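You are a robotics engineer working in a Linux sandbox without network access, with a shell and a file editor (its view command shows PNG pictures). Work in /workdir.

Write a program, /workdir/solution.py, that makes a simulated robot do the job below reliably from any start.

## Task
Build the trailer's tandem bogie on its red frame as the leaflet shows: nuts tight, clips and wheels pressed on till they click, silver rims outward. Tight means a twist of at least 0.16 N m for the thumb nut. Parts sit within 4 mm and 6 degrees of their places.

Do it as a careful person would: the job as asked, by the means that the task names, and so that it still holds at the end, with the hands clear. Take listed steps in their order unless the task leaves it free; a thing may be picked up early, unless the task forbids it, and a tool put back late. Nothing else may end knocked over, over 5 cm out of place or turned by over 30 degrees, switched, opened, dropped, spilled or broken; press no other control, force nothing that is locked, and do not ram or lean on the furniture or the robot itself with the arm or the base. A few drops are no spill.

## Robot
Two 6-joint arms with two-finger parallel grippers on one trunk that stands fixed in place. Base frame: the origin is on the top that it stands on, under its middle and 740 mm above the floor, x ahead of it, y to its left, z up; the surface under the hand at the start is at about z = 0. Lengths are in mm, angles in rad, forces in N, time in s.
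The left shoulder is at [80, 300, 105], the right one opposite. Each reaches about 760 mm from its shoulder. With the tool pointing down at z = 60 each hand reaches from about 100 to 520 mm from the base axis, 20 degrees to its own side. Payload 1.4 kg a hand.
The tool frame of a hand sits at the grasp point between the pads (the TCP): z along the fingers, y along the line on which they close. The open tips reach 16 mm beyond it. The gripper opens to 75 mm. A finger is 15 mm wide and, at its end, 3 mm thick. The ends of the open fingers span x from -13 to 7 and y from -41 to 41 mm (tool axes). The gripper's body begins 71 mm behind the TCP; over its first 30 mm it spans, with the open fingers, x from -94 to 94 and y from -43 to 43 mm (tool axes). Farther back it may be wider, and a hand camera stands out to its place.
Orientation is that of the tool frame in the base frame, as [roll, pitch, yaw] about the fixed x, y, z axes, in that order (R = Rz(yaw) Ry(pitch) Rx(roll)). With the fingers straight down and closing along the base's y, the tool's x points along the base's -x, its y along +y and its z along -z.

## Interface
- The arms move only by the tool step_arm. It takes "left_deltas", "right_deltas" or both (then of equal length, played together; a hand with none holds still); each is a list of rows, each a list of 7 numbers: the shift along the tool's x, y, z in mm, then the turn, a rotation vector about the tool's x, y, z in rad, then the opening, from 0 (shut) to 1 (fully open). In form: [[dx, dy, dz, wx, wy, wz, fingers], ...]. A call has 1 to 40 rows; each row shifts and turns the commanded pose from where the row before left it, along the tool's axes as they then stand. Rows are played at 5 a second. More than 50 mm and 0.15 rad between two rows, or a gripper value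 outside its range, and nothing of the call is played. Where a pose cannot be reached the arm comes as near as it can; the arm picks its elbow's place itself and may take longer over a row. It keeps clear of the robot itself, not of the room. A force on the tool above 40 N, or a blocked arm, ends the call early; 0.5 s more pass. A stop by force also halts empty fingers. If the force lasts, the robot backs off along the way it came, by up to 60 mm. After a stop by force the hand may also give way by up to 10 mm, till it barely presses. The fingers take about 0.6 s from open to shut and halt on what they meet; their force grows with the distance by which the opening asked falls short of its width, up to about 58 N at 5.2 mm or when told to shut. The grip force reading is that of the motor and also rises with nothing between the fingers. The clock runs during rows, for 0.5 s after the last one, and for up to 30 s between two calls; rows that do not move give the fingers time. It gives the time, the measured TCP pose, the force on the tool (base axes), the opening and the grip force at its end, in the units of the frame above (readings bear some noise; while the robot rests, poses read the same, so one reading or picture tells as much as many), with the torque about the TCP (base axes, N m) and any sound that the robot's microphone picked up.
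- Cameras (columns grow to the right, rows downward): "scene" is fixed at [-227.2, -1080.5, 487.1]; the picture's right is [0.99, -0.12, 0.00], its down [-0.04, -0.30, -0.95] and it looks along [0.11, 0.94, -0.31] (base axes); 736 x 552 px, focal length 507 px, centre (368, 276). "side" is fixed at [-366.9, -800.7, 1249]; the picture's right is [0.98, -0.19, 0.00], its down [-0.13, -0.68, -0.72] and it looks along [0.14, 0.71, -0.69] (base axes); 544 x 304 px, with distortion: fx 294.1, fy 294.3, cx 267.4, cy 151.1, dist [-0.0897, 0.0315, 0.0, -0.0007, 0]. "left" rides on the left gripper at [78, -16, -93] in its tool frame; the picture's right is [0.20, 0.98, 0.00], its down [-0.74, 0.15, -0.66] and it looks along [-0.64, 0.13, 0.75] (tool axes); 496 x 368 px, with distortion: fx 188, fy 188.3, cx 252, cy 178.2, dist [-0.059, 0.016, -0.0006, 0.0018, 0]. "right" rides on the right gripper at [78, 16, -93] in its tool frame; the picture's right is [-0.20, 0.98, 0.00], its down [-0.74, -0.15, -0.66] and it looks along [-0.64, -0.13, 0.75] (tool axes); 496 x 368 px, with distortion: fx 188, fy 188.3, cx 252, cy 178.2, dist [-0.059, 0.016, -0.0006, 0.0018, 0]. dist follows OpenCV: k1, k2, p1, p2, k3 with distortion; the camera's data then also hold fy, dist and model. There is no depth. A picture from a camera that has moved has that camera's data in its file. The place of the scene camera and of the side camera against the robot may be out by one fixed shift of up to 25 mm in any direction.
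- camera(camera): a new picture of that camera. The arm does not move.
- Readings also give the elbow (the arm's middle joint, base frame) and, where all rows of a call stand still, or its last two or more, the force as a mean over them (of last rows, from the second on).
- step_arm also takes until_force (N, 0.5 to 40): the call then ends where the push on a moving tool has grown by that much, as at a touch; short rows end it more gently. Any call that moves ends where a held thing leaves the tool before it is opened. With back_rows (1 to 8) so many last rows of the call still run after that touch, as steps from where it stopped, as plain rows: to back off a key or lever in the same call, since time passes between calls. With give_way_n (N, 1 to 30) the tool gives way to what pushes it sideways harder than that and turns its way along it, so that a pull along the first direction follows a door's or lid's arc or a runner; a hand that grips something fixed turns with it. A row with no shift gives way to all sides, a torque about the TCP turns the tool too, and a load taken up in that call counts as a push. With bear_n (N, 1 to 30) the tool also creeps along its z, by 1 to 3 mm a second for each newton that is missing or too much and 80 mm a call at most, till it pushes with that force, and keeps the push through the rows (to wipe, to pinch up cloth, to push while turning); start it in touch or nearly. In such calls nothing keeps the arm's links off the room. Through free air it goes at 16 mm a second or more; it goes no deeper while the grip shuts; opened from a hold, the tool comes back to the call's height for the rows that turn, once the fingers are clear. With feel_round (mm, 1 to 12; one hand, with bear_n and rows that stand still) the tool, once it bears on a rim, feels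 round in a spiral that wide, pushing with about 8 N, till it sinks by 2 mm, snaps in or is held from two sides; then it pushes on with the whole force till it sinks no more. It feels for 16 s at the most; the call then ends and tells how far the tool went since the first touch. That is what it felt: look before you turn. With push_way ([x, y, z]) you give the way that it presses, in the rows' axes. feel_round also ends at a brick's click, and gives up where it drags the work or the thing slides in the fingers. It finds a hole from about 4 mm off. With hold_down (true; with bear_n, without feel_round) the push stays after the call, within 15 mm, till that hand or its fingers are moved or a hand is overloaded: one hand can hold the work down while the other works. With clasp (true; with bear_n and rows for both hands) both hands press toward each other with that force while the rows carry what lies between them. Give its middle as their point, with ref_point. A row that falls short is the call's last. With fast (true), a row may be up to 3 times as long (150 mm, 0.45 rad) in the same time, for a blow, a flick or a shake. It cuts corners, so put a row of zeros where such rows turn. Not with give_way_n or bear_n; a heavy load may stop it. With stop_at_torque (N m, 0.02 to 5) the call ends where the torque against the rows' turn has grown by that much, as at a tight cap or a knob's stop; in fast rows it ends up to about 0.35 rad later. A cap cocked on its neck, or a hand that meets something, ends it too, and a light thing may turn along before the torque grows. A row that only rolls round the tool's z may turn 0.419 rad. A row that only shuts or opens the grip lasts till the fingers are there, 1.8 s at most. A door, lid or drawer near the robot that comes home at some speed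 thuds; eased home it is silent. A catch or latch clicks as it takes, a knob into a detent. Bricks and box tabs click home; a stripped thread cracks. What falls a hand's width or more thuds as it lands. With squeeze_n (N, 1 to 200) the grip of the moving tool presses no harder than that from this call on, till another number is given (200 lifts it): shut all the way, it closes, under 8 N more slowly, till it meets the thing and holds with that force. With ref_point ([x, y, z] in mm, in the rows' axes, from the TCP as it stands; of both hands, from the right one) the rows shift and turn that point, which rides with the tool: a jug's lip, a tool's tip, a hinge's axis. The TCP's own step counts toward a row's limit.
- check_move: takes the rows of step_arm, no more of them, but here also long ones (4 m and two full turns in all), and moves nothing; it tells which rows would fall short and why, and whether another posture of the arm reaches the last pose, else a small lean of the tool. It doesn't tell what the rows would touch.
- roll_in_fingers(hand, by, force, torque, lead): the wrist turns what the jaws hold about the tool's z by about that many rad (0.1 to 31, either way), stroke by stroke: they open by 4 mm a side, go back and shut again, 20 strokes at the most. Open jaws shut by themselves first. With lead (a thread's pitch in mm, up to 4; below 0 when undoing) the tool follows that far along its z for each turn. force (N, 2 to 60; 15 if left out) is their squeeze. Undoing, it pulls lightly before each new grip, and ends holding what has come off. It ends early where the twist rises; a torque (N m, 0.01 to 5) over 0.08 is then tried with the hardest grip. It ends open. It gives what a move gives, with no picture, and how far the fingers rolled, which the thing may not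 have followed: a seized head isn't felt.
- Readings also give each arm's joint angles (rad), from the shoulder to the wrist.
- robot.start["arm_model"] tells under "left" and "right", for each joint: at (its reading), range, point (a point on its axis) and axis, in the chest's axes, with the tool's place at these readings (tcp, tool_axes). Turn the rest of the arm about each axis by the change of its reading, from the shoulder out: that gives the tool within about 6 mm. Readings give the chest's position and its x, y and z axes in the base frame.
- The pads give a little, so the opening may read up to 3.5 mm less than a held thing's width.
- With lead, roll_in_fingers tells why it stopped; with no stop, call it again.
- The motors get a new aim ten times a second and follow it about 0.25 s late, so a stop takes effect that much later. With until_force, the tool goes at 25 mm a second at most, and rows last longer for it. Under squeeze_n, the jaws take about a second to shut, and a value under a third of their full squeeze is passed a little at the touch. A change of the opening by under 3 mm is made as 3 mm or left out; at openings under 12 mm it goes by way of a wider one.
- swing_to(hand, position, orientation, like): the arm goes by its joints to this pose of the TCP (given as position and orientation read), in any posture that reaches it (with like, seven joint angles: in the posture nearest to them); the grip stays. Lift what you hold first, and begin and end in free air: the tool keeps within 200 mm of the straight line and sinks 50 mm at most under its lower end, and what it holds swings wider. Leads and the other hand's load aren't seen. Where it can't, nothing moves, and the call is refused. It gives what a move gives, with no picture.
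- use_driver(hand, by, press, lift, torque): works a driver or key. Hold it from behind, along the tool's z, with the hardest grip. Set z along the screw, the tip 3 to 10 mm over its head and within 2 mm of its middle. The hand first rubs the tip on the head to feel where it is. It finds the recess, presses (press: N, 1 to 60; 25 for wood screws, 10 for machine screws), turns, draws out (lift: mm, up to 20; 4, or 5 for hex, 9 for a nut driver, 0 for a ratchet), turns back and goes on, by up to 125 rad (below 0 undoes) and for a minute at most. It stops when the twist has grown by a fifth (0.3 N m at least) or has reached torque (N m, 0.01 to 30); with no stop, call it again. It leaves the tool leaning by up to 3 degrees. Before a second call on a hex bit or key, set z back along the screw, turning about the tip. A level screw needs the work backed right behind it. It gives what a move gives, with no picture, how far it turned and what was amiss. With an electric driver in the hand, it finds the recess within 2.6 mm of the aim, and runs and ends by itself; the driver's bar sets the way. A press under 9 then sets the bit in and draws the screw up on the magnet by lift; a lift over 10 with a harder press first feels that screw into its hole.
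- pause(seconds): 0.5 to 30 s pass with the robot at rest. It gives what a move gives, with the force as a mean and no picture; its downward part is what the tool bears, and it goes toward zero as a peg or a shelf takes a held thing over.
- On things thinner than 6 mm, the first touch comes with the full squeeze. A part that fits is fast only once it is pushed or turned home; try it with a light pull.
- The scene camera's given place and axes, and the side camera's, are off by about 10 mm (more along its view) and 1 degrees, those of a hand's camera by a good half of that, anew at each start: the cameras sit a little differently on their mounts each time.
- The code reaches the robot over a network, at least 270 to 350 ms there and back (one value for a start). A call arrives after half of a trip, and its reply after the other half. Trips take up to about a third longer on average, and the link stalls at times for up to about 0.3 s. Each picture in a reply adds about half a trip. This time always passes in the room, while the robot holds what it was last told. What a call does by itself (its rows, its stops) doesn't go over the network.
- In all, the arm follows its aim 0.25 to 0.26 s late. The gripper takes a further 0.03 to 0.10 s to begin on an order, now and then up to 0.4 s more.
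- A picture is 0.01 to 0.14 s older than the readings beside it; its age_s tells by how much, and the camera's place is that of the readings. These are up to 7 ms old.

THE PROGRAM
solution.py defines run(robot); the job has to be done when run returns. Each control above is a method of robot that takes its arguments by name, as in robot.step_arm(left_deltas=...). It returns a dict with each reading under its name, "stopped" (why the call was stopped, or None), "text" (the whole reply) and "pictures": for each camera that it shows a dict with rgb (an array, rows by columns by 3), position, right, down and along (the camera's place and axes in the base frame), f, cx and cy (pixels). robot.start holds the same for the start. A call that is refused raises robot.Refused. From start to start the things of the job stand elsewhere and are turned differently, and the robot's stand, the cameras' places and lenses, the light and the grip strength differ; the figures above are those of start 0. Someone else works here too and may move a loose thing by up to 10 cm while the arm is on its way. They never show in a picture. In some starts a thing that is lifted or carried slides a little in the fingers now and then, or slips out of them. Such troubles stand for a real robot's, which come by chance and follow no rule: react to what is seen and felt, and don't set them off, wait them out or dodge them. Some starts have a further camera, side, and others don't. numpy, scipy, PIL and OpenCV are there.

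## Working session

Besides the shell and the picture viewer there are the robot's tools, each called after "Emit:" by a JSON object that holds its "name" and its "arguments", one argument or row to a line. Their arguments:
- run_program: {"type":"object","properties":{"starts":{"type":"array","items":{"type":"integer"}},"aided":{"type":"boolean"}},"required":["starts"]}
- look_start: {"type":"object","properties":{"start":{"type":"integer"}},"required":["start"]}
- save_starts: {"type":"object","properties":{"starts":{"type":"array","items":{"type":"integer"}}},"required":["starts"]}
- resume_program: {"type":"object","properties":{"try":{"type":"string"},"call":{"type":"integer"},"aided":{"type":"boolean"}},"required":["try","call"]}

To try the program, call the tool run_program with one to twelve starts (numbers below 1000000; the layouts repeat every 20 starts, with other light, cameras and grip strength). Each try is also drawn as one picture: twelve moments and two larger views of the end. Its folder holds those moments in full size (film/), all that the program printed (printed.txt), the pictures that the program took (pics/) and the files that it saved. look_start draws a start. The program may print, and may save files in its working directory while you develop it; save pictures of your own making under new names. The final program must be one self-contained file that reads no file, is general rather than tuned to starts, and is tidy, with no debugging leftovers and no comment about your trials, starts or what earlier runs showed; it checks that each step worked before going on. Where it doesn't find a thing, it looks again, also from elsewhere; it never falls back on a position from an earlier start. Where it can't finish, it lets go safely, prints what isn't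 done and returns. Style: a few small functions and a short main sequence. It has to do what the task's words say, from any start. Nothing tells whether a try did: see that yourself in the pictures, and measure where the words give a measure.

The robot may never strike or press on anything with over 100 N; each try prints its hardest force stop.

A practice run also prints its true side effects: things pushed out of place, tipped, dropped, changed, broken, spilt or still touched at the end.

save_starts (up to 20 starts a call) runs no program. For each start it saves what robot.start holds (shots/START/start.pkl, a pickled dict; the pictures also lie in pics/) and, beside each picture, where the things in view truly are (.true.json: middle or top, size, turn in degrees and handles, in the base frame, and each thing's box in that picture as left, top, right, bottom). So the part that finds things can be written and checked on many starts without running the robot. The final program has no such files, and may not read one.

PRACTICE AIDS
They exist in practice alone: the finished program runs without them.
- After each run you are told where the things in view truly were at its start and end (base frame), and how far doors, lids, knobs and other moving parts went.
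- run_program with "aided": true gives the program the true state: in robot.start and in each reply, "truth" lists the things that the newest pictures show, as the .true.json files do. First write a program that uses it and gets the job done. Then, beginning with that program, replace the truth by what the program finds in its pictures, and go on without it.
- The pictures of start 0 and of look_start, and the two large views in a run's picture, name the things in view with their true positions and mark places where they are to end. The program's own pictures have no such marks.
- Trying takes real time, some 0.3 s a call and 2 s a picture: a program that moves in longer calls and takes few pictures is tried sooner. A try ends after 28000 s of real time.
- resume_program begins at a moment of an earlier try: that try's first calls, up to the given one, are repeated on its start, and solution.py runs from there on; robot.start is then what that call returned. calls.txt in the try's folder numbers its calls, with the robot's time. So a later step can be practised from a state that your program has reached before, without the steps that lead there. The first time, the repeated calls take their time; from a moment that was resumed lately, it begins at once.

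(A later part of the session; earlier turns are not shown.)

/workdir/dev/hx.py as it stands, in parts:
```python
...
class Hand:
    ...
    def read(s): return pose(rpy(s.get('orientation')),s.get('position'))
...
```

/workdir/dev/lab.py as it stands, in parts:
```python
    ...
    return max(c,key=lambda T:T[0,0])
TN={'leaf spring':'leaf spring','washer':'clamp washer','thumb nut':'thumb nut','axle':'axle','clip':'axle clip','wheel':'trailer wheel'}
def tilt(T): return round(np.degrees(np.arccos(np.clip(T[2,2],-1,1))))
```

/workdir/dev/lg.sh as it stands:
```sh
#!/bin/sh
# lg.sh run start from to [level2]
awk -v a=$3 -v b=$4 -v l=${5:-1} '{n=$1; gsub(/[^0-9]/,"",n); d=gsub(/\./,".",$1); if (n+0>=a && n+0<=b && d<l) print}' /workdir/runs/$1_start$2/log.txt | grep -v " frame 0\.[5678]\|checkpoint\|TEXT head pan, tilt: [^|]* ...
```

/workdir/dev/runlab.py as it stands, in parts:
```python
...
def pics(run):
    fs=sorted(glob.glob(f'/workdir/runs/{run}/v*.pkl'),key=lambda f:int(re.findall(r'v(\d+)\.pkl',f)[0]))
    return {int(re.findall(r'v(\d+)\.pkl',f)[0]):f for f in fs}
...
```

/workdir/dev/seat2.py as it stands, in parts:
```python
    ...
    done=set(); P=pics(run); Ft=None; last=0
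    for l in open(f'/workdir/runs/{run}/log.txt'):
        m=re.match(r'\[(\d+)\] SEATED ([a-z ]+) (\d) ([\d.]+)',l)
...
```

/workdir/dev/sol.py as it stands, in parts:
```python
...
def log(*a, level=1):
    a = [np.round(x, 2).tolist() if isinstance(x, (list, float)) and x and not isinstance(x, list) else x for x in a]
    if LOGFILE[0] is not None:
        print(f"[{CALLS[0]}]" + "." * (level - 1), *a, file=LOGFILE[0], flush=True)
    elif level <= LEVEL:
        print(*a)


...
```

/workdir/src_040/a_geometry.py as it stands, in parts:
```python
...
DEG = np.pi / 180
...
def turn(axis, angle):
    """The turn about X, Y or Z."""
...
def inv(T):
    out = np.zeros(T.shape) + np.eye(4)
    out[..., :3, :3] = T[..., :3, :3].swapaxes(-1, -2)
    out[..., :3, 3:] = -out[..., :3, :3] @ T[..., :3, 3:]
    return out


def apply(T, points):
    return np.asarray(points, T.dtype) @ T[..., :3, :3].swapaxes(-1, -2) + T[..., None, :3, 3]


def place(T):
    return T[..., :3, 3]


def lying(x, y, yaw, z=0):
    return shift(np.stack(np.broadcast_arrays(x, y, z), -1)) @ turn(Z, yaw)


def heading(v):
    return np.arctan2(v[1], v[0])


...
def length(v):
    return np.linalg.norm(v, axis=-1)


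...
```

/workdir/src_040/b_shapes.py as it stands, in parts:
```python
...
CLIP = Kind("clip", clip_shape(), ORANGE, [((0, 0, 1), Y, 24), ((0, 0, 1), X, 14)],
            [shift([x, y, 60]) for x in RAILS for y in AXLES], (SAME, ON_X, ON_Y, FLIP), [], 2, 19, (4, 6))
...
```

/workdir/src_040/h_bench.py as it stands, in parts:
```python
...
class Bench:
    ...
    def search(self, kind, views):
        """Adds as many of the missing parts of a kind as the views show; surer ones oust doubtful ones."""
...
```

```bash
cd /workdir; cat src/e_finding.py; sed -n '/^class Kind/,$p' src/b_shapes.py
```

```text
# ---------------------------------------------------------------- finding the parts

class Part:
    def __init__(self, kind, pose, quality=1):
        self.kind, self.pose, self.quality = kind, pose, quality
        self.seat = self.bound = None
        self.seen_by, self.silver, self.tries, self.fast, self.checked = [], 0, 0, False, False


def bottom(shape, T):
    return apply(T, shape.corners)[..., 2].min(-1)


def upright(kind, T):
    """For a round part that doesn't lie flat, the same pose with its y axis as steep as it gets."""
    return T @ turn(Z, np.arctan2(-T[2, 0], T[2, 1])) if kind.round and abs(T[2, 2]) < .9 else T


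def levelled(kind, T):
    """The nearest pose in which the part stands square on the table."""
    T = upright(kind, T)
    k = abs(T[2, :3]).argmax()
    axis = np.cross(T[:3, k] * np.sign(T[2, k]), Z)
    T = nudge(T, np.r_[0, 0, 0, unit(axis) * np.arcsin(length(axis))])
    return shift(-bottom(kind.shape, T) * Z) @ T


def views_of(point, views, screens, most):
    """The nearest views that show a point."""
    seeing = [view for view in views if view.clear.ravel()[view.cells(apply(inv(view.pose), [point]))[0]]
              and not any(shape.hides(place(inv(T) @ view.pose), apply(inv(T), [point]))[0] for shape, T in screens)]
    far = np.array([length(place(view.pose) - point) for view in seeing])
    return [seeing[k] for k in np.argsort(far)[:most] if far[k] < 2 * far.min()]


def likely_place(T):
    """Less than 1 at the table's borders, where other dark things abound."""
    return 1 - .3 * ramp(max(-440 - T[1, 3], T[1, 3] - 560, 120 - T[0, 3]), 0, 50)


def fit_pose(kind, T, views, screens, leaning):
    """Fits a loose part's pose from near T, square on its support or free to lean."""
    level = levelled(kind, T)
    T = upright(kind, T) if leaning else shift(place(T) - place(level)) @ level
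    doubt = doubts((9, 9, 2), (6, 6, 20) if leaning else (.01, .01, 20))
    T, share, _ = refine([(kind.shape, view) for view in views], T, doubt, level, (4, 3, 2, 2), screens)
    colour = max(likeness(kind.shape, T[None], views)[0] / len(views), 0)
    T = upright(kind, T)
    usual = (.94 if leaning else 1) * (1 if kind.round or T[2, 2] > .7 else .92)
    return Part(kind, T, share ** .6 * colour ** .4 * usual * likely_place(T) * ramp(bottom(kind.shape, T), -12, -4))


def polish(part, views, screens):
    """Fits a part again from poses round its own, lest the fit rest on wrong edges."""
    for size in (3, 1.5):
        starts = nudge(part.pose, RNG.standard_normal((8, 6)) * doubts((size, size, size / 2), (0, 0, size)))
        part = surest([part, *(fit_pose(part.kind, T, views, screens, False) for T in starts)])
    return part


def surest(parts):
    return max(parts, key=lambda part: part.quality)


def best_guess(kind, rests, point, spread, views, lean=0):
    """The pose near a point, resting in one of the given ways, in which the paints fit best; and how well."""
    count = 150 if kind.shape.radius < 20 and not lean else 600
    poses = turn(Y, RNG.uniform(-lean, lean, count)) @ np.array(rests)[RNG.integers(len(rests), size=count)]
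    x, y = (point[:2] + RNG.uniform(-spread, spread, (count, 2))).T
    poses = lying(x, y, RNG.uniform(0, 2 * np.pi, count), RNG.choice([0, 0, 8], count) - bottom(kind.shape, poses)) @ poses
    T = poses[likeness(kind.shape, poses, views[:4]).argmax()]
    step = np.clip(spread / 3, 2, 8)
    T = climb(kind.shape, T, views, doubts((step, step, 3), (10 * lean, 10 * lean, 10)), 7, 64)
    return T, likeness(kind.shape, T[None], views)[0] / len(views)


def examine(kind, point, views, screens, spread, guesses=()):
    """The best fit of a part that lies in any pose near a point."""
    guesses = [*guesses, *(best_guess(kind, [rest], point, spread, views)[0] for rest in kind.rests)]
    square = [fit_pose(kind, T, views, screens, False) for T in guesses]
    guesses = [part.pose for part in square] + [best_guess(kind, kind.rests, point, spread, views, 1)[0] for _ in range(2)]
    guesses = [climb(kind.shape, T, views, doubts(2 + kind.shape.radius / 25, (16, 16, 5)), 9, 96) for T in guesses]
    return surest(square + [fit_pose(kind, T, views, screens, True) for T in guesses])


SEARCHED = np.stack(np.meshgrid(np.arange(50., 700, 4), np.arange(-560., 640, 4), [0], indexing="ij"), -1)[:, :, 0]


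def hot_spots(kind, views, others, most):
    """Where on the table, known parts aside, the views agree on a patch of the part's paint."""
    points = (SEARCHED + (place(levelled(kind, kind.rests[0])) + 3 * Z)).astype(np.float32)
    total, weight = 0, 1e-6
    for view in views:
        seen = apply(inv(view.pose).astype(np.float32), points)
        cells = view.cells(seen)
        w = view.clear.ravel()[cells] / (seen ** 2).sum(-1)
        total, weight = total + w * (view.maps[kind.paint].ravel()[cells] + 100.) / 200, weight + w
    blur = np.ptp(kind.shape.corners, axis=0).min() / 12 + .5
    share = total / weight * (above(widened(stamp([(s, T) for s, T in others if s is not FRAME]), 4), SEARCHED) == 0)
    evidence = cv2.GaussianBlur(share, (0, 0), blur) - cv2.GaussianBlur(share, (0, 0), 4 * blur)
    reach = int(kind.shape.radius / 8) * 2 + 3
    peaks = (evidence == cv2.dilate(evidence, np.ones((reach, reach)))) & (evidence > .04)
    return points[peaks][np.argsort(-evidence[peaks])][:most].astype(float)


def find_parts(kind, views, others, most):
    """The parts of a kind that the views show, the surest first; others are the (shape, pose) of known things."""
    screens = [(shape, T) for shape, T in others if shape.radius > 40]
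    rough = []
    for point in hot_spots(kind, views, others, 30):
        seeing = views_of(point, views, screens, 6)
        for _ in range(3 if len(seeing) > 1 else 0):
            T, fit = best_guess(kind, kind.rests, point, kind.shape.radius * .55, seeing)
            rough.append(Part(kind, T, fit * likely_place(T)))
    found = []
    for part in distinct(rough, others, .17)[:most + 7]:
        seeing = views_of(place(part.pose), views, screens, 8)
        found += [examine(kind, place(part.pose), seeing, screens, kind.shape.radius / 5)] if seeing else []
    return distinct([part for part in found if bottom(kind.shape, part.pose) < 30], others, .33)[:most]


def distinct(parts, others, least):
    """Those parts of some quality that lie neither in a known thing nor in a surer part."""
    kept = []
    for part in sorted(parts, key=lambda part: -part.quality):
        shape, taken = part.kind.shape, others + [(other.kind.shape, other.pose) for other in kept]
        if part.quality > least and not any(overlap(shape, part.pose, *other) for other in taken):
            kept.append(part)
    return kept


def overlap(shape, T, other, pose):
    """Whether a good part of one body lies within another."""
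    if length(place(T) - place(pose)) < min(shape.radius, other.radius) / 2:
        return True
    return (other.depth(apply(inv(pose) @ T, shape.skin(400)[0])) > -1.5).mean() > .2


HUB, TYRE = lathe((9, 13), (13, 13), (17, 13), sides=16), lathe((27, 13), (31, 13))


def shine(T, view, screens):
    """A picture's evidence that the hub on a wheel's +z side is the silver one, by how it stands out from the tyre."""
    facing, tones = unit(place(inv(T) @ view.pose))[2], []
    for points in apply(T, HUB), apply(T, TYRE):
        cells = view.cells(apply(inv(view.pose), points))
        seen = view.clear.ravel()[cells] & (points[:, 2] > min(T[2, 3] - 24, 24))
        for shape, pose in screens:
            seen &= ~shape.hides(place(inv(pose) @ view.pose), apply(inv(pose), points), -3)
        if seen.sum() < 25:
            return 0
        tones.append(np.log(view.rgb.reshape(-1, 3)[cells[seen]].mean(1) + 6))
    contrast = np.percentile(tones[0], 80) - np.median(tones[1])
    return ramp(facing, .25, .55) * np.clip(contrast - min(.1 + 1.05 * facing, .8), -.4, .4)


def turn_silver_up(part, views, screens):
    """Turns a wheel's pose so that its z points out of the silver rim, by these views and, less so, by earlier ones."""
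    evidence = sum(shine(part.pose, view, screens) - shine(part.pose @ FLIP, view, screens) for view in views)
    log("shine", round(evidence, 2), round(part.silver, 2), show(part.pose))  #D
    evidence += min(part.silver, 1) * .6
    part.pose, part.silver = part.pose if evidence >= 0 else part.pose @ FLIP, abs(evidence)
class Kind:
    """One sort of part, about its own middle.

    A grip is (point between the pads, closing axis, width); the hand may come from any side of that axis,
    and the first grip is the one to mount it with. A part comes to its seat from "entry" mm away. "play" is how
    far the hand may stay above its planned height in picking, and how far the part may stop short of its seat."""

    def __init__(self, name, shape, paint, grips, seats, rests, flips, turns, entry, play):
        self.name, self.shape, self.paint, self.entry, self.play = name, shape, paint, entry, play
        self.seats, self.rests, self.round = np.array(seats), np.array(rests), turns > 2
        self.symmetries = np.concatenate([turn(Z, np.arange(turns) * 2 * np.pi / turns) @ F for F in (SAME, *flips)])
        self.across = grips[0][1]
        self.widths = np.array([width for *_, width in grips for _ in (1, -1)], float)
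        around = turn(Y, np.arange(APPROACHES) * 2 * np.pi / APPROACHES) @ shift(-PAD)
        self.grips = np.array([shift(point) @ ONTO[np.argmax(axis)] @ side @ around
                               for point, axis, _ in grips for side in (SAME, turn(Z, np.pi))])
        fingers = apply(self.grips, finger_points(self.widths + 2)[:, None])
        self.usable = (shape.depth(fingers) < 0).all(-1)


SAME, FLIP, ON_X, ON_Y = np.eye(4), turn(X, np.pi), turn(Y, -np.pi / 2), turn(X, np.pi / 2)
ONTO = turn(Z, np.pi / 2), SAME, ON_Y
APPROACHES = 36
RAILS, AXLES, AXLE_HEIGHT = (-34, 34), (-52.4, 52.4), 57

FRAME = frame_shape()
SPRING = Kind("leaf spring", spring_shape(), DARK,
              [((0, 0, -3), X, 14), ((0, 0, -5), Z, 12)] + [((0, y, 9.2), Y, 16.5) for y in AXLES],
              [shift([x, 0, 51]) for x in RAILS], (SAME, ON_X, FLIP), [], 2, 38, (3, 9.5))
WASHER = Kind("washer", ring_shape(9, 4, 3.5, ANY, LIGHT), LIGHT, [((0, 0, 0), Y, 18)],
              [shift([x, 0, 56]) for x in RAILS], (SAME, ON_Y), [FLIP], 24, 27, (4, 6))
NUT = Kind("thumb nut", ring_shape(12.5, 5.4, 3.3, BRASS, BRASS), BRASS, [((0, 0, 0), Y, 25)],
           [shift([x, 0, 65.5]) for x in RAILS], (SAME, ON_Y), [FLIP], 24, 18, (4, 6.8))
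AXLE = Kind("axle", axle_shape(), DARK, [((0, 0, 0), X, 10)],
            [shift([0, y, AXLE_HEIGHT]) @ turn(Z, np.pi / 2) @ ON_Y for y in AXLES], [ON_Y], [FLIP], 4, 21, (4, 4))
CLIP = Kind("clip", clip_shape(), ORANGE, [((0, 0, 1), Y, 24), ((0, 0, 1), X, 14)],
            [shift([x, y, 60]) for x in RAILS for y in AXLES], (SAME, ON_X, ON_Y, FLIP), [], 2, 19, (4, 6))
WHEEL = Kind("wheel", wheel_shape(0), DARK, [((0, 25, 0), Z, 26)],
             [shift([72 * s, y, AXLE_HEIGHT]) @ turn(Z, s * np.pi / 2) @ ON_Y for s in (-1, 1) for y in AXLES],
             (ON_Y, SAME), [], 18, 40, (4, 8))
SPRING.usable[4:] &= SPRING.grips[4:, :, 2, 2] < .3
WHEEL.usable &= WHEEL.grips[..., 1, 2] < -.8
KINDS = SPRING, WASHER, NUT, AXLE, CLIP, WHEEL
CRADLE, CRADLED, CRADLE_FLOOR = Shape((box((-22, 22), (-40, 40), (0, 22)), ANY)), (-28.7, 28.7), 7
PAIR = copy(WHEEL)
PAIR.shape, PAIR.rests = wheel_shape(*CRADLED), WHEEL.rests[:1]
```

```bash
cd /workdir; cat src/c_vision.py src/f_heights.py; cat dev/seatoff.py
```

```text
# ---------------------------------------------------------------- pictures and shape fitting

def ramp(x, low, high):
    return np.clip((x - low) / (high - low), 0, 1)


def sample(image, uv, kind=cv2.INTER_CUBIC):
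    return cv2.remap(image, uv.astype(np.float32), None, kind)


class View:
    """An undistorted picture of a hand camera, with how much each pixel looks like each paint."""
    SIZE = 544, 408

    def __init__(self, arm, picture, q, opening):
        self.arm, self.q, self.opening = arm, q, round(opening, 1)
        self.f, self.centre = picture["f"], np.array(self.SIZE) / 2
        K = [[self.f, 0, picture["cx"] - .5], [0, picture.get("fy", self.f), picture["cy"] - .5], [0, 0, 1]]
        plain = [[self.f, 0, self.centre[0]], [0, self.f, self.centre[1]], [0, 0, 1]]
        uv = cv2.initUndistortRectifyMap(np.array(K), np.array(picture.get("dist", np.zeros(5)), float), None,
                                         np.array(plain), self.SIZE, cv2.CV_32FC2)[0]
        self.rgb = sample(np.ascontiguousarray(picture["rgb"]), uv)
        self.inside = ((uv > 2) & (uv < np.array(picture["rgb"].shape[1::-1]) - 3)).all(-1)
        self.inside[[0, -1]] = self.inside[:, [0, -1]] = False
        self.develop()

    def develop(self):
        """Takes over the arm's calibration."""
        self.pose = self.arm.tool(self.q) @ self.arm.mount
        bodies = [hull.points for hull in hand_shape(self.opening).hulls] + GRIPPER_BODY
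        self.clear = self.inside & ~self.cover([apply(inv(self.arm.mount), body) for body in bodies], 2)
        self.read_paints()

    def cover(self, bodies, grow):
        """The pixels behind convex bodies that are given in the camera's frame."""
        mask = np.zeros(self.SIZE[::-1], np.uint8)
        for corners in bodies:
            cv2.fillConvexPoly(mask, cv2.convexHull(self.pixels(corners).round().astype(np.int32)), 1)
        return cv2.dilate(mask, np.ones((2 * grow + 1,) * 2)) > 0

    def read_paints(self):
        """Maps from -100 (unlike a paint) to 100, and of how tan the wood is; 0 where the picture doesn't tell."""
        log = np.log(cv2.GaussianBlur(self.rgb, (0, 0), .7).astype(np.float32) + 6)
        tones = np.stack([log[..., 1], log[..., 0] - log[..., 1], log[..., 1] - log[..., 2]])
        wood = self.clear & (abs(tones[1] - .17) < .13) & (abs(tones[2] - .34) < .2)
        if wood.sum() > 5000:
            self.arm.wood.append(np.median(tones[:, wood], 1))
        usual = np.r_[self.arm.wood[-1][0], np.median(self.arm.wood, 0)[1:] - [.14, .25]].astype(np.float32)
        light, warm, yellow = tones - usual[:, None, None]
        tan, hue = (warm + yellow) / 2, warm / yellow.clip(.1)
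        grey = ramp(tan, .14, .06)
        hole = ramp(cv2.morphologyEx(light, cv2.MORPH_BLACKHAT, np.ones((13, 13))), .4, .8) * ramp(light, -.2, -.6)
        dark = np.max([grey * ramp(light, -.15, -.45), ramp(light, -1, -1.4) * ramp(tan, .35, .2), hole], 0)
        maps = np.stack([ramp(warm, .45, .75) * ramp(hue, 1.8, 2.8),
                         dark,
                         grey,
                         grey * ramp(light, -.6, -.3),
                         ramp(yellow, .5, .8) * ramp(hue, .52, .42),
                         ramp(warm, .35, .5) * ramp(yellow, .45, .65) * ramp(hue, .42, .52)])
        self.maps = (maps * 200 - 100).astype(np.int8) * self.clear
        self.tan = np.where(self.clear & (tan > .11) & (tan < .45) & (light > -1.1), tan * 500, 0).astype(np.uint8)

    def pixels(self, points):
        """Where points given in the camera's frame show."""
        return points[..., :2] * (self.f / np.maximum(points[..., 2:], 5)) + self.centre.astype(points.dtype)

    def cells(self, points):
        """The flat indices of those pixels; the picture's border for what is out of view."""
        u, v = np.moveaxis((self.pixels(points) + .5).astype(np.int32), -1, 0)
        return v.clip(0, self.SIZE[1] - 1) * self.SIZE[0] + u.clip(0, self.SIZE[0] - 1)


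GRIPPER_BODY = [box((-75, -12), (-46, 46), (-150, -54))]


def sphere_points(n):
    z = 1 - (2 * np.arange(n) + 1) / n
    a = np.arange(n) * np.pi * (3 - 5 ** .5)
    return np.c_[np.sqrt(1 - z * z) * np.cos(a), np.sqrt(1 - z * z) * np.sin(a), z]


SIGHTS = sphere_points(400)
INNER, OUTER = 130, 70


@cache
def templates(shape):
    """For each line of sight: points that show the shape's paints, then points just around it."""
    points, paints = shape.skin()
    cell = shape.grain / 2
    size = int(2 * shape.radius / cell) + 12
    out = []
    for sight in SIGHTS:
        across = unit(np.cross(sight, [.6, .8, 0]))
        axes = np.array([across, np.cross(sight, across), sight])
        order = np.argsort(points @ sight)
        ij = (points[order] @ axes[:2].T / cell + size / 2).astype(int)
        front = np.full((size, size), -1, np.float32)
        front[ij[:, 0], ij[:, 1]] = order
        body = cv2.morphologyEx((front >= 0).astype(np.uint8), cv2.MORPH_CLOSE, np.ones((2, 2))) | (front >= 0)
        front[paints[front.astype(int)] == ANY] = -1
        near = cv2.dilate(front, np.ones((7, 7)))
        inner, outer = front[front >= 0].astype(int), np.argwhere((near >= 0) & (body == 0))
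        inner = inner[np.argsort(paints[inner], kind="stable")]
        weight = np.cumsum(np.bincount(paints[inner])[paints[inner]] ** -.45)
        inner = inner[np.searchsorted(weight, (np.arange(INNER) + .5) / INNER * weight[-1])]
        outer = outer[np.linspace(0, len(outer) - 1, OUTER).astype(int)]
        beside = near[outer[:, 0], outer[:, 1]].astype(int)
        around = np.c_[(outer + .5 - size / 2) * cell, points[beside] @ sight] @ axes
        out.append(np.c_[np.r_[points[inner], around], paints[np.r_[inner, beside]]])
    out = np.array(out, np.float32)
    return out[..., :3].copy(), out[..., 3].astype(np.int32) * np.prod(View.SIZE, dtype=np.int32)


def likeness(shape, poses, views):
    """For each pose, the sum over the views of how well the paints fit: 1 for a perfect one."""
    weights = np.r_[np.full(INNER, .005 / INNER), np.full(OUTER, -.005 / OUTER)].astype(np.float32)
    total = 0
    for view, (member, offset) in itertools.product(views, shape.members):
        points, layers = templates(member)
        M = (inv(view.pose) @ poses @ offset).astype(np.float32)
        sight = (place(inv(M)) @ SIGHTS.T).argmax(-1)
        total = total + view.maps.ravel()[layers[sight] + view.cells(apply(M, points[sight]))] @ weights * member.grain
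    return total / sum(member.grain for member, _ in shape.members)


def climb(shape, T, views, spread, rounds=7, count=120):
    """The pose near T with the best likeness, by a cloud of poses that draws together."""
    mean, root = np.zeros(6), np.diag(spread)
    for _ in range(rounds):
        x = mean + RNG.standard_normal((count, len(root))) @ root
        best = x[np.argsort(-likeness(shape, nudge(T, x), views))[:count // 8]]
        root = np.linalg.qr(np.r_[(best - best.mean(0)) * np.sqrt(.75 / len(best)), root * .5], "r")
        mean = best.mean(0)
    return nudge(T, mean)


def outline(shape, T, view, screens):
    """The shape's visible edge points: place in the camera's frame, pixel, outward normal, weight."""
    M = inv(view.pose) @ T
    eye, e = place(inv(M)), shape.edges
    sight = unit(eye - e[:, :3])
    first, second = (e[:, 6:9] * sight).sum(1), (e[:, 9:12] * sight).sum(1)
    rim = first * second < 0
    crease = ((e[:, 6:9] * e[:, 9:12]).sum(1) < .6) & (np.minimum(first, second) > .1)
    groove = (e[:, 12] == GROOVE) & (first > .3) & (length(eye - e[:, :3]) < 150)
    keep = (rim | crease | groove) & view.clear.ravel()[view.cells(apply(M, e[:, :3]))]
    for other, pose in [(shape, T), *screens]:
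        A = inv(pose)
        keep[keep] = ~other.hides(place(A @ view.pose), apply(A @ T, e[keep, :3]), .15 if pose is T else -.5)
    e = e[keep]
    points = apply(M, e[:, :3])
    uv = view.pixels(points)
    along, out = (view.pixels(points + d @ M[:3, :3].T * .01) - uv for d in (e[:, 3:6], e[:, 6:9] + e[:, 9:12]))
    normal = unit(along[:, ::-1] * [-1, 1])
    normal *= np.where((normal * out).sum(1) < 0, -1, 1)[:, None]
    return points, uv, normal, np.minimum(length(along) * 100, 3), e[:, 12].astype(int), rim[keep]


def edge_offsets(view, uv, normal, paint, rim, reach):
    """How far along its normal the likeliest edge in the picture lies from each point, and how clear it is."""
    s = np.arange(-reach - 1.5, reach + 1.6, .5)
    at = uv[:, None] + s[:, None] * normal[:, None]
    side = (normal[:, ::-1] * [-.7, .7])[:, None]
    image = view.rgb.astype(np.float32)
    colour = sample(image, at) + sample(image, at + side) + sample(image, at - side)
    slope = length(colour[:, 3:] - colour[:, :-3]) / 4.5
    dip = gaussian_filter1d(colour[:, 1:-2] + colour[:, 2:-1], 1.6, axis=1, order=2).sum(-1).clip(0)
    slope = np.where((paint == GROOVE)[:, None], dip / 2, slope)
    s = (s[4:-1] + s[1:-4]) / 2
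    before, here, after = slope[:, :-2], slope[:, 1:-1], slope[:, 2:]
    merit = np.sqrt(here) * (here > before) * (here >= after) * np.exp(-(s / reach) ** 2)
    u, v = np.moveaxis((at + .5).astype(int), -1, 0)
    fits = view.maps[paint.clip(0, ANY - 1)[:, None], v.clip(0, view.SIZE[1] - 1), u.clip(0, view.SIZE[0] - 1)]
    within, beyond = fits[:, :-5] / 200 + .5, fits[:, 5:] / 200 + .5
    merit *= np.where((paint >= ANY)[:, None], 1, (.3 + within) * np.where(rim[:, None], 1.4 - beyond, 1))
    pick = np.arange(len(uv)), merit.argmax(1)
    a, b, c = before[pick], here[pick], after[pick]
    return s[pick[1]] + .25 * (a - c) / np.minimum(a - 2 * b + c, -1e-6), ramp(b, 2, 10) * (merit[pick] > 0)


def edge_terms(shape, T, view, reach, screens=()):
    """The normal equations for a nudge of T towards the picture's edges; edge length found, and expected."""
    points, uv, normal, weight, paint, rim = outline(shape, T, view, screens)
    if len(uv) < 6:
        return np.zeros((6, 6)), np.zeros(6), 0, 0
    offset, clearness = edge_offsets(view, uv, normal, paint, rim, reach)
    pull = np.c_[normal, -(normal * points[:, :2]).sum(1) / points[:, 2]] * view.f / points[:, 2:] @ view.pose[:3, :3].T
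    J = np.c_[pull, np.cross(apply(view.pose, points) - place(T), pull)]
    w = weight * clearness / (1 + (4 * offset / reach) ** 2) ** 2
    return J.T @ (J * w[:, None]), J.T @ (w * offset), weight @ (clearness * np.exp(-(offset / 1.2) ** 2)), weight.sum()


def refine(sightings, T, doubt, expected=None, reaches=(5, 4, 3, 2, 2), screens=()):
    """Fits a pose to the edges in (shape, view) pairs, loosely held at the expected pose by its six doubts.

    Returns the pose, the share of the edges that was found, and what the pictures alone tell of the pose."""
    expected = T if expected is None else expected
    for reach in reaches:
        H, g, found, total = map(sum, zip(*[edge_terms(shape, T, view, reach, screens) for shape, view in sightings]))
        back = difference(expected, T)
        hold = 1 / (np.square(doubt) + back ** 2 / 4)
        T = nudge(T, np.linalg.solve(H + np.diag(hold), g + hold * back))
    return T, found / max(total, 10), H


def best_fit(sightings, starts, doubt, expected, screens=(), toll=.02):
    """The best fit from several starts, and its share; straying from the expected pose costs a toll."""
    fits = [refine(sightings, T, doubt, expected, (4, 3, 2, 2, 2), screens)[:2] for T in starts]
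    return max(fits, key=lambda fit: fit[1] - toll * length(difference(fit[0], expected) / doubts(1, 5)))
# ---------------------------------------------------------------- what stands in the way

MAP_CORNER, MAP_SIZE = np.array([-200, -720]), (1000, 1440)
LEVELS = np.array([0, 6, 12, 20, 28, 40, 55, 75, 100, 130, 170, 255], np.uint8)
BOARD = 10
CLEARANCE = 14


def carve(views):
    """A map of heights by the millimetre: the lowest level through which the views see wood, or a board's."""
    ground = np.dstack([np.moveaxis(np.mgrid[2:MAP_SIZE[0]:4, 2:MAP_SIZE[1]:4], 0, -1) + MAP_CORNER,
                        np.zeros(np.array(MAP_SIZE) // 4)]).astype(np.float32)
    votes, voters = np.zeros((2,) + LEVELS.shape + ground.shape[:2])
    votes[-1], tan = 2, 0
    for view in views:
        wood = cv2.erode(view.tan, np.ones((3, 3))).ravel()
        for k in np.flatnonzero(LEVELS < place(view.pose)[2] - 40):
            seen = apply((inv(view.pose) @ shift(LEVELS[k] * Z)).astype(np.float32), ground)
            cells = view.cells(seen)
            near = view.clear.ravel()[cells] & (seen[..., 2] > 20) & ((seen ** 2).sum(-1) < 520 ** 2)
            voters[k] += near
            votes[k] += near & (wood[cells] > 0)
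            tan = tan + wood[cells] * near * float(k == 1)
    tan = (tan / votes[1].clip(1)).astype(np.uint8)
    boards = (cv2.medianBlur(tan, 3) > cv2.medianBlur(np.maximum(tan, 85), 51) + 18.) * np.uint8(BOARD)
    boards = cv2.morphologyEx(boards, cv2.MORPH_OPEN, np.ones((7, 7)))
    heights = np.maximum(LEVELS[(votes >= np.maximum(2, .4 * voters)).argmax(0)], boards)
    return cv2.resize(cv2.medianBlur(heights, 3), MAP_SIZE[::-1], interpolation=cv2.INTER_NEAREST)


def open_up(heights):
    """What shows no wood is the robot's foot in front, the floor at the left, and the leaning leaflet at the back."""
    front = heights[:110 - MAP_CORNER[0]]
    front[front > 40] = 40
    bare = (heights[100 - MAP_CORNER[0]:600 - MAP_CORNER[0]] == 0).mean(0) > .5
    heights[:, np.flatnonzero(bare).max(initial=1100) - 12:] = 0
    back = heights[470 - MAP_CORNER[0]:, -340 - MAP_CORNER[1]:340 - MAP_CORNER[1]]
    tall = cv2.morphologyEx((back > 90).astype(np.uint8), cv2.MORPH_CLOSE, np.ones((5, 61)))
    depth = np.maximum.accumulate(cv2.morphologyEx(tall, cv2.MORPH_OPEN, np.ones((5, 61)))).cumsum(0)
    back[depth > 0] = (8 + 2.1 * depth[depth > 0]).clip(0, 255)


def stamp(things):
    """The map of the heights of (shape, pose) pairs."""
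    heights = np.zeros(MAP_SIZE, np.uint8)
    solids = [apply(T, hull.points) for shape, T in things for hull in shape.hulls]
    for corners in sorted(solids, key=lambda corners: corners[:, 2].max()):
        rim = cv2.convexHull(((corners[:, :2] - MAP_CORNER)[:, ::-1] * 16).astype(np.int32))
        cv2.fillConvexPoly(heights, rim, round(np.clip(corners[:, 2].max(), 1, 255)), shift=4)
    return heights


def widened(heights, by):
    return cv2.dilate(heights, np.ones((2 * by + 1,) * 2))


def above(heights, points):
    """How far each point lies above a map."""
    i, j = np.moveaxis((points[..., :2] + (.5 - MAP_CORNER).astype(points.dtype)).astype(np.int32), -1, 0)
    return points[..., 2] - heights[i.clip(0, MAP_SIZE[0] - 1), j.clip(0, MAP_SIZE[1] - 1)]


class Room:
    """The heights of the known things, and of everything with a small and with a wide margin."""

    def __init__(self, terrain, things):
        self.known = stamp(things)
        self.near = widened(np.maximum(terrain, self.known), 2)
        self.wide = widened(self.near, 10)

    def crowding(self, tools, opening):
        """By how much the fingers must stay above these tool poses, and what the closeness of things costs."""
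        tools = tools.astype(np.float32)
        fingers = apply(tools, np.concatenate([finger_points(opening), finger_points(opening + CLEARANCE)], -2))
        lift = (1 - above(self.known, fingers)).max(-1).clip(0)
        close = (-above(self.near, fingers).min(-1) - lift).clip(0)
        body = apply(tools, BODY_POINTS)
        tight = (12 - above(self.wide, body).min(-1) - lift).clip(0)
        return lift, np.where(above(self.known, body).min(-1) + lift > 3, close / 2.5 + tight / 4, np.inf)
from runlab import *
# true offsets of parts from their seats, at each picture
NAMES={'clip':CLIP,'spring':SPRING,'nut':NUT,'washer':WASHER,'axle':AXLE,'wheel':WHEEL}
def offs(run,a,b,word):
    P=pics(run); F=None; last=None
    for c in P:
        if c>b: break
        d=pickle.load(open(P[c],'rb')); tr=d['truth'] or []
        for t in tr:
            if t['name']=='bogie frame': F=lying(t['centre'][0],t['centre'][1],t['yaw']*DEG)
        if c<a or F is None: continue
        out=[]
        for t in tr:
            if t['name'].endswith(word):
                p=apply(inv(F),[t['centre']])[0]; S=place(NAMES[word].seats); k=length(S-p).argmin()
                if length(S[k]-p)<45: out.append(f"{k}:{(p-S[k]).round(1).tolist()} t{t['tilt']}")
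        out=sorted(out)
        if out!=last: print(c,d['side'],'held' if d['held'] else '',*out)
        last=out
if __name__=='__main__': offs(sys.argv[1],int(sys.argv[2]),int(sys.argv[3]),sys.argv[4])
```

```bash
cd /workdir/dev; cat runlab.py | head -50; cat > clipstat.py <<'E'
from runlab import *
import re
def truth_at(P,c,F):
    d=pickle.load(open(P[c],'rb')); tr=d['truth'] or []
    for t in tr:
        if t['name']=='bogie frame': F[0]=lying(t['centre'][0],t['centre'][1],t['yaw']*DEG)
    return d,tr
for s in sys.argv[2:]:
    run=f'{sys.argv[1]}_start{s}'; P=pics(run); L=open(f'/workdir/runs/{run}/log.txt').read().split('\n'); F=[None]
    cs=sorted(P)
    ev=[(int(re.match(r'\[(\d+)',l).group(1)),l) for l in L if re.match(r'\[\d+\] (led in clip|pressed|load)',l)]
    for i,(c,l) in enumerate(ev):
        if 'pressed' not in l: continue
        led=[x for x in ev[:i] if 'led in' in x[1]][-1]; load=[x for x in ev[:i] if 'load' in x[1]][-1]
        pc=[k for k in cs if led[0]<k<c]
        for k in [k for k in cs if k<pc[0]][-6:]: truth_at(P,k,F)
        d,tr=truth_at(P,pc[0],F)
        est=d['state'][0]; Ft=F[0] if F[0][:3,0]@est[:3,0]>0 else F[0]@turn(Z,np.pi)
        seat=int(led[1].split()[4]); S=place(CLIP.seats[seat]); out=None
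        for t in tr:
            if t['name']=='axle clip':
                p=apply(inv(Ft),[t['centre']])[0]
                if length(p-S)<15: out=((p-S)*[np.sign(S[0]),np.sign(S[1]),1]).round(1).tolist(),t['tilt'],round((t['yaw']-heading(Ft[:,0])/DEG+90)%180-90)
        dl=pickle.load(open(P[load[0]],'rb'))
        m=re.search(r'yaw (-?\d+) z (\[.*\])',led[1]); z=np.array(eval(m.group(2))); outw=est[:3,0]*np.sign(S[0])
        yaw=float(m.group(1))*DEG
        print(s,c,d['side'],'seat',seat,out,'SNAP' if 'snap' in l else '----','| x.out',round(np.array([np.cos(yaw),np.sin(yaw),0])@outw),'z.out',round(z@outw,2),'|',' '.join(load[1].split()[2:])[:34],'|',re.sub(r'\s+',' ',' '.join(led[1].split()[5:]).split(']')[0]))
E
python clipstat.py 040 1 3 4 6 7 10 13 16 18 19
```

```text
from lab import *
import os,re
def pics(run):
    fs=sorted(glob.glob(f'/workdir/runs/{run}/v*.pkl'),key=lambda f:int(re.findall(r'v(\d+)\.pkl',f)[0]))
    return {int(re.findall(r'v(\d+)\.pkl',f)[0]):f for f in fs}
def rawpic(f):
    d=pickle.load(open(f,'rb')); d['pic']['rgb']=cv2.imdecode(d['pic']['rgb'],1); return d
def view(run,call):
    d=rawpic(pics(run)[call]); a=Mechanism(d['side']); a.adjust(d['errors']); a.mount=d['mount']; a.wood=list(d['wood'])
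    v=View(a,d['pic'],d['q'],d['opening']); v.d=d; K={k.name:k for k in KINDS}
    v.things=[] if d['state'] is None else [(FRAME,d['state'][0])]+[(K[n].shape,T) for n,T,_ in d['state'][1]]
    v.load=[(K[d['held'][0]].shape,a.tool(v.q)@d['held'][1])] if d['held'] else []
    return v
def rsurvey(run):
    D=[rawpic(f) for f in list(pics(run).values())[:2*len(SURVEY)]]; arms={s:Mechanism(s) for s in('left','right')}; A=list(arms.values())
    V=[View(arms[d['side']],d['pic'],d['q'],d['opening']) for d in D]; f=f'/workdir/runs/{run}/cal.pkl'
    if not os.path.exists(f):
        F=calibrate(A,V); pickle.dump(([(a.errors,a.mount) for a in A],F),open(f,'wb'))
    cal,F=pickle.load(open(f,'rb'))
    for a,(e,m) in zip(A,cal): a.adjust(e); a.mount=m
    for v in V: v.develop()
    truth=[]
    for d in D:
        for t in d['truth'] or []:
            if not any(t['name']==u['name'] and length(np.array(t['centre'])-u['centre'])<3 for u in truth): truth.append(t)
    return A,V,F,truth
if __name__=='__main__':
    run=[r for r in sorted(os.listdir('/workdir/runs')) if r.startswith(sys.argv[1])][0]; ims=[]; P=pics(run)
    for a in sys.argv[2:]:
        c=min(P,key=lambda k:abs(k-int(a.split(':')[0]))); v=view(run,c)
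        im=draw(v,[] if ':n' in a else v.things+v.load,sc=2 if ':z' in a else 1,roi=(272,204,272,190) if ':z' in a else None,gam=.7)
        cv2.putText(im,str(c),(5,15),0,.5,(0,255,255)); ims.append(im)
    sheet(ims,2 if len(ims)<5 else 3)
1 683 right seat 1 ([0.0, -0.4, 2.0], 0, 0) SNAP | x.out 1 z.out 0.08 | 0.7 [ 0.2 -0. -0.7] [ 0. -4.3 -0.1 | 0 1.4 [-0.4 -0.4 1.4
1 735 left seat 3 ([1.0, 0.6, 2.0], 0, 0) SNAP | x.out 1 z.out -0.2 | 0.68 [ 0.8 0.4 -2.1] [-0.1 1.5 0.1 | 0 0.4 [ 0. -0.4 0.4
1 805 right seat 2 ([3.0, -0.4, 0.0], 0, 0) ---- | x.out -1 z.out 0.54 | 0.66 [ 1.2 -0.2 0.3] [ 0. 2.9 -0.1 | 2.2 0.9 [-0.3 -0.4 0.9
1 853 right seat 0 ([-0.0, -0.4, 2.0], 0, 0) SNAP | x.out 1 z.out -0.14 | 0.65 [0.1 0. 0.5] [-0. -2. -0.] 23 | 0 0.8 [-0.3 0.2 0.8
1 939 right seat 2 None SNAP | x.out -1 z.out 0.45 | 0.67 [ 1.3 -0.1 -0.6] [ 0. -3.4 -0 | 0 1.2 [-0.3 -0.4 1.2
3 616 right seat 1 ([0.3, -0.5, 2.0], 0, 0) SNAP | x.out 1 z.out -0.13 | 0.67 [ 1.5 -0.1 -0.9] [ 0. -2.8 -0 | 0 0.2 [-0.3 0.1 0.2
3 679 left seat 3 ([-0.3, -1.1, 2.0], 0, 0) SNAP | x.out 1 z.out -0.36 | 0.62 [ 0.3 0.2 -0.1] [-0. 0.8 0.1] | 2.2 1.3 [-0.8 2.3 -1.1
3 758 right seat 0 None SNAP | x.out 1 z.out -0.12 | 0.67 [ 0.4 0.2 -0.4] [-0. -3.1 0.1 | 0 -0.2 [ 0.1 -0.4 -0.2
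3 912 right seat 2 ([-0.7, 0.4, 2.0], 0, 0) SNAP | x.out -1 z.out 0.28 | 0.67 [ 1.5 -0.1 -2.3] [ 0. -3.2 -0 | 0 3.0 [-0.1 -1.3 -0.2
4 714 right seat 0 ([-0.1, -1.1, 2.0], 0, 0) SNAP | x.out 1 z.out -0.02 | 0.61 [ 0.8 -0.2 -1.9] [ 0.1 1. -0. | 0 1.1 [ 0.5 -0. 1.1
4 770 left seat 2 ([-1.3, -0.8, 2.0], 0, 0) SNAP | x.out 1 z.out -0.23 | 0.64 [ 0.9 0.3 -1. ] [ 0. 3.2 -0.  | 0 1.2 [ 0.6 -0.4 0.6
4 819 right seat 3 ([0.4, -0.2, 2.0], 0, -1) ---- | x.out 1 z.out 0.4 | 0.87 [ 1.3 -0. -0.5] [ 0. -3.7 -0. | 0 1.9 [-0.4 1.1 1.9
4 871 right seat 1 None SNAP | x.out 1 z.out 0.2 | 0.73 [ 0.9 -0.3 -1.8] [ 0.1 -0. -0 | 0 -0.6 [ 0.5 0. -0.6
6 856 left seat 2 ([0.0, -0.4, 2.0], 0, -1) SNAP | x.out 1 z.out -0.12 | 0.7 [ 1.1 0. -2. ] [ 0. -3.4 0. ]  | 0 0.3 [-0.7 0.2 0.3
6 909 right seat 3 ([-0.4, -0.1, 2.0], 0, -1) SNAP | x.out 1 z.out 0.44 | 0.92 [ 0.6 0. -1.7] [ 0. -6.3 -0.  | 0 1.2 [0.1 0.5 1.2
6 953 right seat 1 None SNAP | x.out 1 z.out 0.08 | 0.67 [ 0.5 0.2 -0.1] [-0. -4. 0.1] | 0 0.5 [ 0.1 -0.6 0.5
6 996 right seat 0 ([0.4, -0.6, 2.0], 0, 0) SNAP | x.out 1 z.out -0.33 | 0.58 [-0.3 -0.1 0.1] [ 0. -0.9 -0. | 0 0.7 [-0.4 0.2 -0.9
7 703 left seat 3 ([1.3, -0.5, 2.0], 0, -1) SNAP | x.out 1 z.out 0.06 | 0.71 [-0. -0. -1.1] [-0. -3.4 0. ] | 0 1.8 [0.3 0.3 1.8
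7 758 left seat 2 ([-0.3, -1.1, 2.0], 0, 2) SNAP | x.out 1 z.out -0.14 | 0.75 [ 2.3 0.1 -1.8] [-0. -2.2 -0. | 0 0.3 [-0.3 -0.3 0.3
7 830 right seat 0 None SNAP | x.out 1 z.out -0.15 | 0.68 [ 2.1 -0.1 -2.9] [ 0.1 -1. -0 | 0 0.7 [-0.3 -0.8 0.7
7 910 right seat 1 ([-0.2, -0.1, 2.0], 0, 0) SNAP | x.out 1 z.out -0.13 | 0.56 [ 1. -0. -0.6] [ 0. -2.6 0. ] | 0 1.2 [-0.6 -0.4 1.2
10 684 right seat 1 ([0.0, 0.6, 2.0], 0, 0) SNAP | x.out 1 z.out 0.06 | 0.74 [ 0.9 -0. -1.6] [ 0. -3. -0.] | 0 0.7 [-0.5 0.3 0.7
10 747 right seat 0 ([-2.0, -0.4, 2.0], 0, -1) ---- | x.out 1 z.out -0.14 | 0.78 [-0.1 -0. -1.2] [ 0. -1.5 -0. | 0 1.7 [-0.7 0. 1.7
10 795 left seat 3 ([-0.0, -1.4, 2.0], 0, 0) SNAP | x.out 1 z.out -0.12 | 0.77 [ 0.9 -0. -1.2] [-0. -2.9 0.  | 0 0.0 [ 0.3 -0.2 0. 
10 859 right seat 2 ([0.0, 0.6, 2.0], 0, 0) ---- | x.out 1 z.out -0.29 | 0.68 [ 1.7 0.1 -2.7] [-0. -3.3 -0. | 0 2.8 [0.4 0.1 1.8
10 942 right seat 2 None ---- | x.out -1 z.out 0.61 | 0.69 [0.8 0. 0.4] [-0. 4.6 0.1] 23 | 0 1.9 [-1. 0.1 1.9
13 717 right seat 0 ([0.7, -0.7, 2.0], 0, -1) SNAP | x.out 1 z.out 0.09 | 0.62 [1.3 0.2 0.4] [-0. -5.1 0. ]  | 0 0.6 [-0.4 -1. 0.6
13 762 right seat 1 ([-0.6, 0.1, 2.0], 0, -1) SNAP | x.out 1 z.out 0.09 | 0.66 [ 0.9 -0. -1.6] [ 0.1 -5. -0. | 0 0.6 [-0. -0.1 0.6
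13 818 left seat 3 None SNAP | x.out 1 z.out -0.2 | 0.62 [-0.1 0.1 0. ] [-0. 1.6 0.1]  | 0 1.3 [0.1 1.4 1.3
13 901 right seat 2 ([0.4, 0.1, 2.0], 0, 0) ---- | x.out -1 z.out 0.27 | 0.58 [0.9 0.1 0. ] [-0. -4. 0.] 23 | 0 3.8 [-0.4 -0.2 0.1
16 674 left seat 2 None SNAP | x.out 1 z.out -0.52 | 0.66 [ 1.2 0.7 -2.3] [-0. 1.5 0.1] | 0 1.7 [ 0.5 -0.4 -0.7
16 719 right seat 1 ([-0.0, -0.4, 2.0], 0, 1) SNAP | x.out -1 z.out 0.4 | 0.58 [ 1.2 0.3 -1.1] [-0. 3.6 0.1] | 0 3.7 [-0.4 0.9 0.3
16 787 left seat 3 ([1.0, 0.6, 2.0], 0, 0) SNAP | x.out 1 z.out -0.03 | 0.59 [-0.2 0.3 -0.5] [-0. 2. 0.1]  | 0 0.7 [0. 0.4 0.7
16 849 right seat 0 ([-8.0, -0.4, 0.0], 4, -1) ---- | x.out -1 z.out 0.58 | 0.59 [-0.5 -0. -0.8] [ 0. -4.8 -0. | 0 2.3 [-0.2 0.2 2.3
16 904 right seat 0 ([-0.0, -0.4, 2.0], 0, -1) SNAP | x.out 1 z.out -0.33 | 0.6 [ 1. -0.2 -2.4] [ 0. -0.6 0. ] | 0 0.5 [0.1 0.2 0.5
18 660 left seat 2 ([0.8, 0.2, 2.0], 0, 0) SNAP | x.out 1 z.out -0.08 | 0.7 [ 2.5 0.2 -1.7] [ 0.1 -5.6 -0. | 0 0.3 [ 0.2 -1.4 0.3
18 715 left seat 3 None SNAP | x.out 1 z.out -0.23 | 0.69 [-0.3 0.2 0.7] [0.1 2.3 0. ]  | 0 -0.7 [-0. 0.4 -0.7
18 769 right seat 0 ([-2.4, -0.1, 2.0], 0, 1) ---- | x.out 1 z.out 0.04 | 0.62 [-0.1 -0.1 -1.9] [ 0. -1.8 -0 | 0 0.8 [-0.1 0. 0.8
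18 812 right seat 1 ([0.2, -1.0, 2.0], 0, 0) SNAP | x.out 1 z.out -0.35 | 0.55 [ 0.6 -0.1 -0.7] [ 0.1 0.5 -0 | 0 2.5 [0. 0.8 0.1
19 643 left seat 3 ([0.9, -0.0, 2.0], 0, 0) SNAP | x.out 1 z.out -0.38 | 0.65 [ 0. 0.1 -0.3] [-0.1 2.1 0. ] | 0 0.7 [-0.1 0.1 0.7
19 709 right seat 2 ([0.1, 0.2, 2.0], 0, 0) SNAP | x.out -1 z.out 0.54 | 0.7 [-0.4 -0.1 0.3] [ 0. 2.5 -0.1] | 0 1.0 [0.2 0.2 1. 
19 785 right seat 1 ([-0.9, 0.2, 2.0], 0, 0) SNAP | x.out 1 z.out 0.02 | 0.72 [ 0.4 0. -0.4] [ 0.1 -1. -0.1 | 0 0.4 [-0.1 0.1 0.4
19 861 right seat 0 ([-0.1, -1.0, 2.0], 0, 0) SNAP | x.out 1 z.out -0.15 | 0.72 [0.3 0.2 0.3] [ 0. -1.6 0. ]  | 0 0.5 [-0.8 -0.2 0.5
```

```bash
cd /workdir/dev; for a in "16 719 742" "13 125 168" "13 240 275" "7 185 206" "10 80 100" "6 95 186"; do set -- $a; echo == $1; W=175 ./lg.sh 040 $1 $2 $3 | grep -v "resync\|^\S* frame\|choose"; done
```

```text
== 16
[719] TEXT heard: snap
[719] pressed [0.1 1. 1.2] snap
[721] SEATED clip 1 (0.78, [1.0, 0.0, -0.0]) (0.42, [0.0, -0.0, 6.0])
[722] route 29 103.0
[723] TEXT stopped in row 37 (left hand): the force on the tool passed its limit at 40 N (the readings are from after the stop)
[724] TROUBLE stopped in row 37 (left hand): the force on the tool passed its limit at 40 N (the readings are from after the stop)
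[727] route 33 103.0
[730] route 20 103.0
[732] inspect clip left (673.4,330.8,6.6 yaw 13 z [-0.0, -0.0, 1.0]) 0.78 [1.8 4.4 -0.8]
[733] route 46 104.0
[740] hover clip 0.23 [0.6 -0.1 0.2] [0.1 -0. -0.2] (666.6,329.2,17.8 yaw -167 z [0.63, 0.15, -0.77])
[740] TROUBLE the clip has moved
== 13
[127] inspect washer left (143.0,193.5,0.6 yaw -110 z [0.0, 0.0, 1.0]) 0.83 [-1.7 1.2 -2. ]
[132] inspect washer left (204.7,275.7,4.0 yaw -154 z [0.0, 0.0, 1.0]) 0.85 [-1.7 -1.1 2.6]
[133] route 27 42.0
[136] hover washer 0.91 [-0.3 0.4 -0. ] [-0. 0.1 0. ] (207.5,283.7,16.1 yaw -109 z [-0.21, -0.61, -0.77])
[142] TROUBLE the fingers met something
[150] inspect washer right (206.7,276.6,4.5 yaw -121 z [0.0, -0.0, 1.0]) 0.8 [2.2 0.5 0.5]
[158] inspect washer left (205.0,275.8,4.7 yaw -7 z [0.0, 0.0, 1.0]) 0.74 [-1.7 -0.8 0.2]
[158] route 29 57.0
[160] hover washer 0.89 [-1.1 0.2 -0. ] [0.1 0. 0. ] (210.1,282.5,16.1 yaw -127 z [-0.39, -0.51, -0.77])
[166] TROUBLE the fingers met something
[168] route 36 60.0
== 13
[243] inspect washer right (269.6,18.5,3.5 yaw 20 z [0.0, -0.0, 1.0]) 0.7 [0.3 -1.2 -0.8]
[246] hover washer 0.54 [-0. -0.5 0.2] [-0. -0. -0.] (270.4,17.8,17.0 yaw 140 z [-0.0, 0.0, -1.0])
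[261] TEXT stopped in row 1 (right hand): the force on the tool passed its limit at 41 N (the readings are from after the stop)
[262] TROUBLE stopped in row 1 (right hand): the force on the tool passed its limit at 41 N (the readings are from after the stop)
[270] inspect washer right (272.7,21.9,3.3 yaw -138 z [0.0, -0.0, 1.0]) 0.73 [3.1 3.9 -0.4]
[272] hover washer 0.75 [0.5 -1.8 0.1] [0.1 -0. -0. ] (272.5,22.9,17.0 yaw -78 z [-0.0, 0.0, -1.0])
== 7
[187] SEATED washer 1 (0.88, [-1.0, -1.0, -0.0]) (0.55, [-0.0, -0.0, 6.0])
[193] inspect washer left (567.7,284.3,1.7 yaw -153 z [-0.0, 0.0, 1.0]) 0.9 [1.3 1.1 -3.1]
[194] route 37 156.0
[202] hover washer 0.78 [1.5 1.1 -0.1] [-0.1 -0. -0. ] (567.5,285.3,17.0 yaw -78 z [0.0, -0.0, -1.0])
[202] TROUBLE a pose is out of reach
[204] slanted inf Grip(width=np.float64(23.0), mounts=False, slant=np.float64(-0.7853981633974483))
[205] route 38 130.0
== 10
[82] led in leaf spring 0 0 7.1 [0.8 1.1 1.7] [-0.9, -0.3, 2.5] (352.8,-109.6,63.9 yaw -1 z [0.51, -0.01, -0.86])
[86] SEATED leaf spring 0 (0.59, [-1.0, -0.0, -1.0]) (0.5, [-0.0, 0.0, 4.0])
[90] inspect leaf spring left (322.3,354.6,8.4 yaw -168 z [-0.34, 0.94, -0.0]) 0.78 [-0.8 0.8 0.6]
[92] hover leaf spring 0.58 [-0.5 -1. 0.3] [-0.1 0.1 -0.8] (267.0,353.7,17.0 yaw -70 z [0.22, -0.61, -0.77])
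[98] TROUBLE the fingers met something
== 6
[99] hover leaf spring 0.56 [-0.2 -1. 0.3] [0.2 0.4 -0.9] (630.8,344.6,24.2 yaw -152 z [0.6, -0.41, -0.68])
[108] gripped 0.6 2.0 [2.1 0. 0.2]
[109] TROUBLE the grip on the leaf spring is wrong
[115] inspect leaf spring left (638.4,328.8,13.7 yaw -87 z [0.07, 0.01, 1.0]) 0.75 [0.9 -5.4 -3.1]
[123] hover leaf spring 0.61 [-0.3 -0.6 -0. ] [-0. 0.3 -0.5] (632.0,328.6,21.0 yaw -177 z [0.59, 0.02, -0.81])
[129] gripped -2.2 13.3 [-0.7 0. -0.8]
[129] drop inf 14.8 (170.0,60.0,11.0 yaw 60 z [0.0, 0.0, 1.0]) 1.0
[132] load 0.72 [1.5 0. -1.5] [-0.1 -0.5 0.2] 13.3
[147] inspect leaf spring right (166.0,56.1,10.6 yaw -115 z [-0.0, 0.0, 1.0]) 0.85 [-2.5 -2.8 -0.4]
[149] hover leaf spring 0.0 [0. -0.1 0.1] [-0. 0. -0.4] (166.9,55.7,19.6 yaw 155 z [0.0, -0.0, -1.0])
[149] TROUBLE the leaf spring has moved
[154] inspect leaf spring right (186.9,85.3,12.4 yaw 51 z [0.0, -0.0, -1.0]) 0.27 [20.9 29.2 1.8]
[154] TROUBLE the leaf spring isn't where it was
[164] searched leaf spring [('(150.1,120.1,9.9 yaw -114 z [-0.0, 0.0, 1.0])', np.float64(0.78))]
[169] inspect leaf spring right (150.5,118.6,11.1 yaw -114 z [-0.0, 0.0, 1.0]) 0.82 [0.5 -1.5 1.2]
[172] hover leaf spring 0.77 [-0.2 -0.2 -0.6] [-0.9 -0.4 0.2] (151.4,118.2,20.1 yaw 156 z [0.0, -0.0, -1.0])
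[181] gripped -1.7 13.3 [-0.3 0. -0.2]
[183] TEXT stopped in row 1 (right hand): the held thing left the tool
[184] TROUBLE stopped in row 1 (right hand): the held thing left the tool
```

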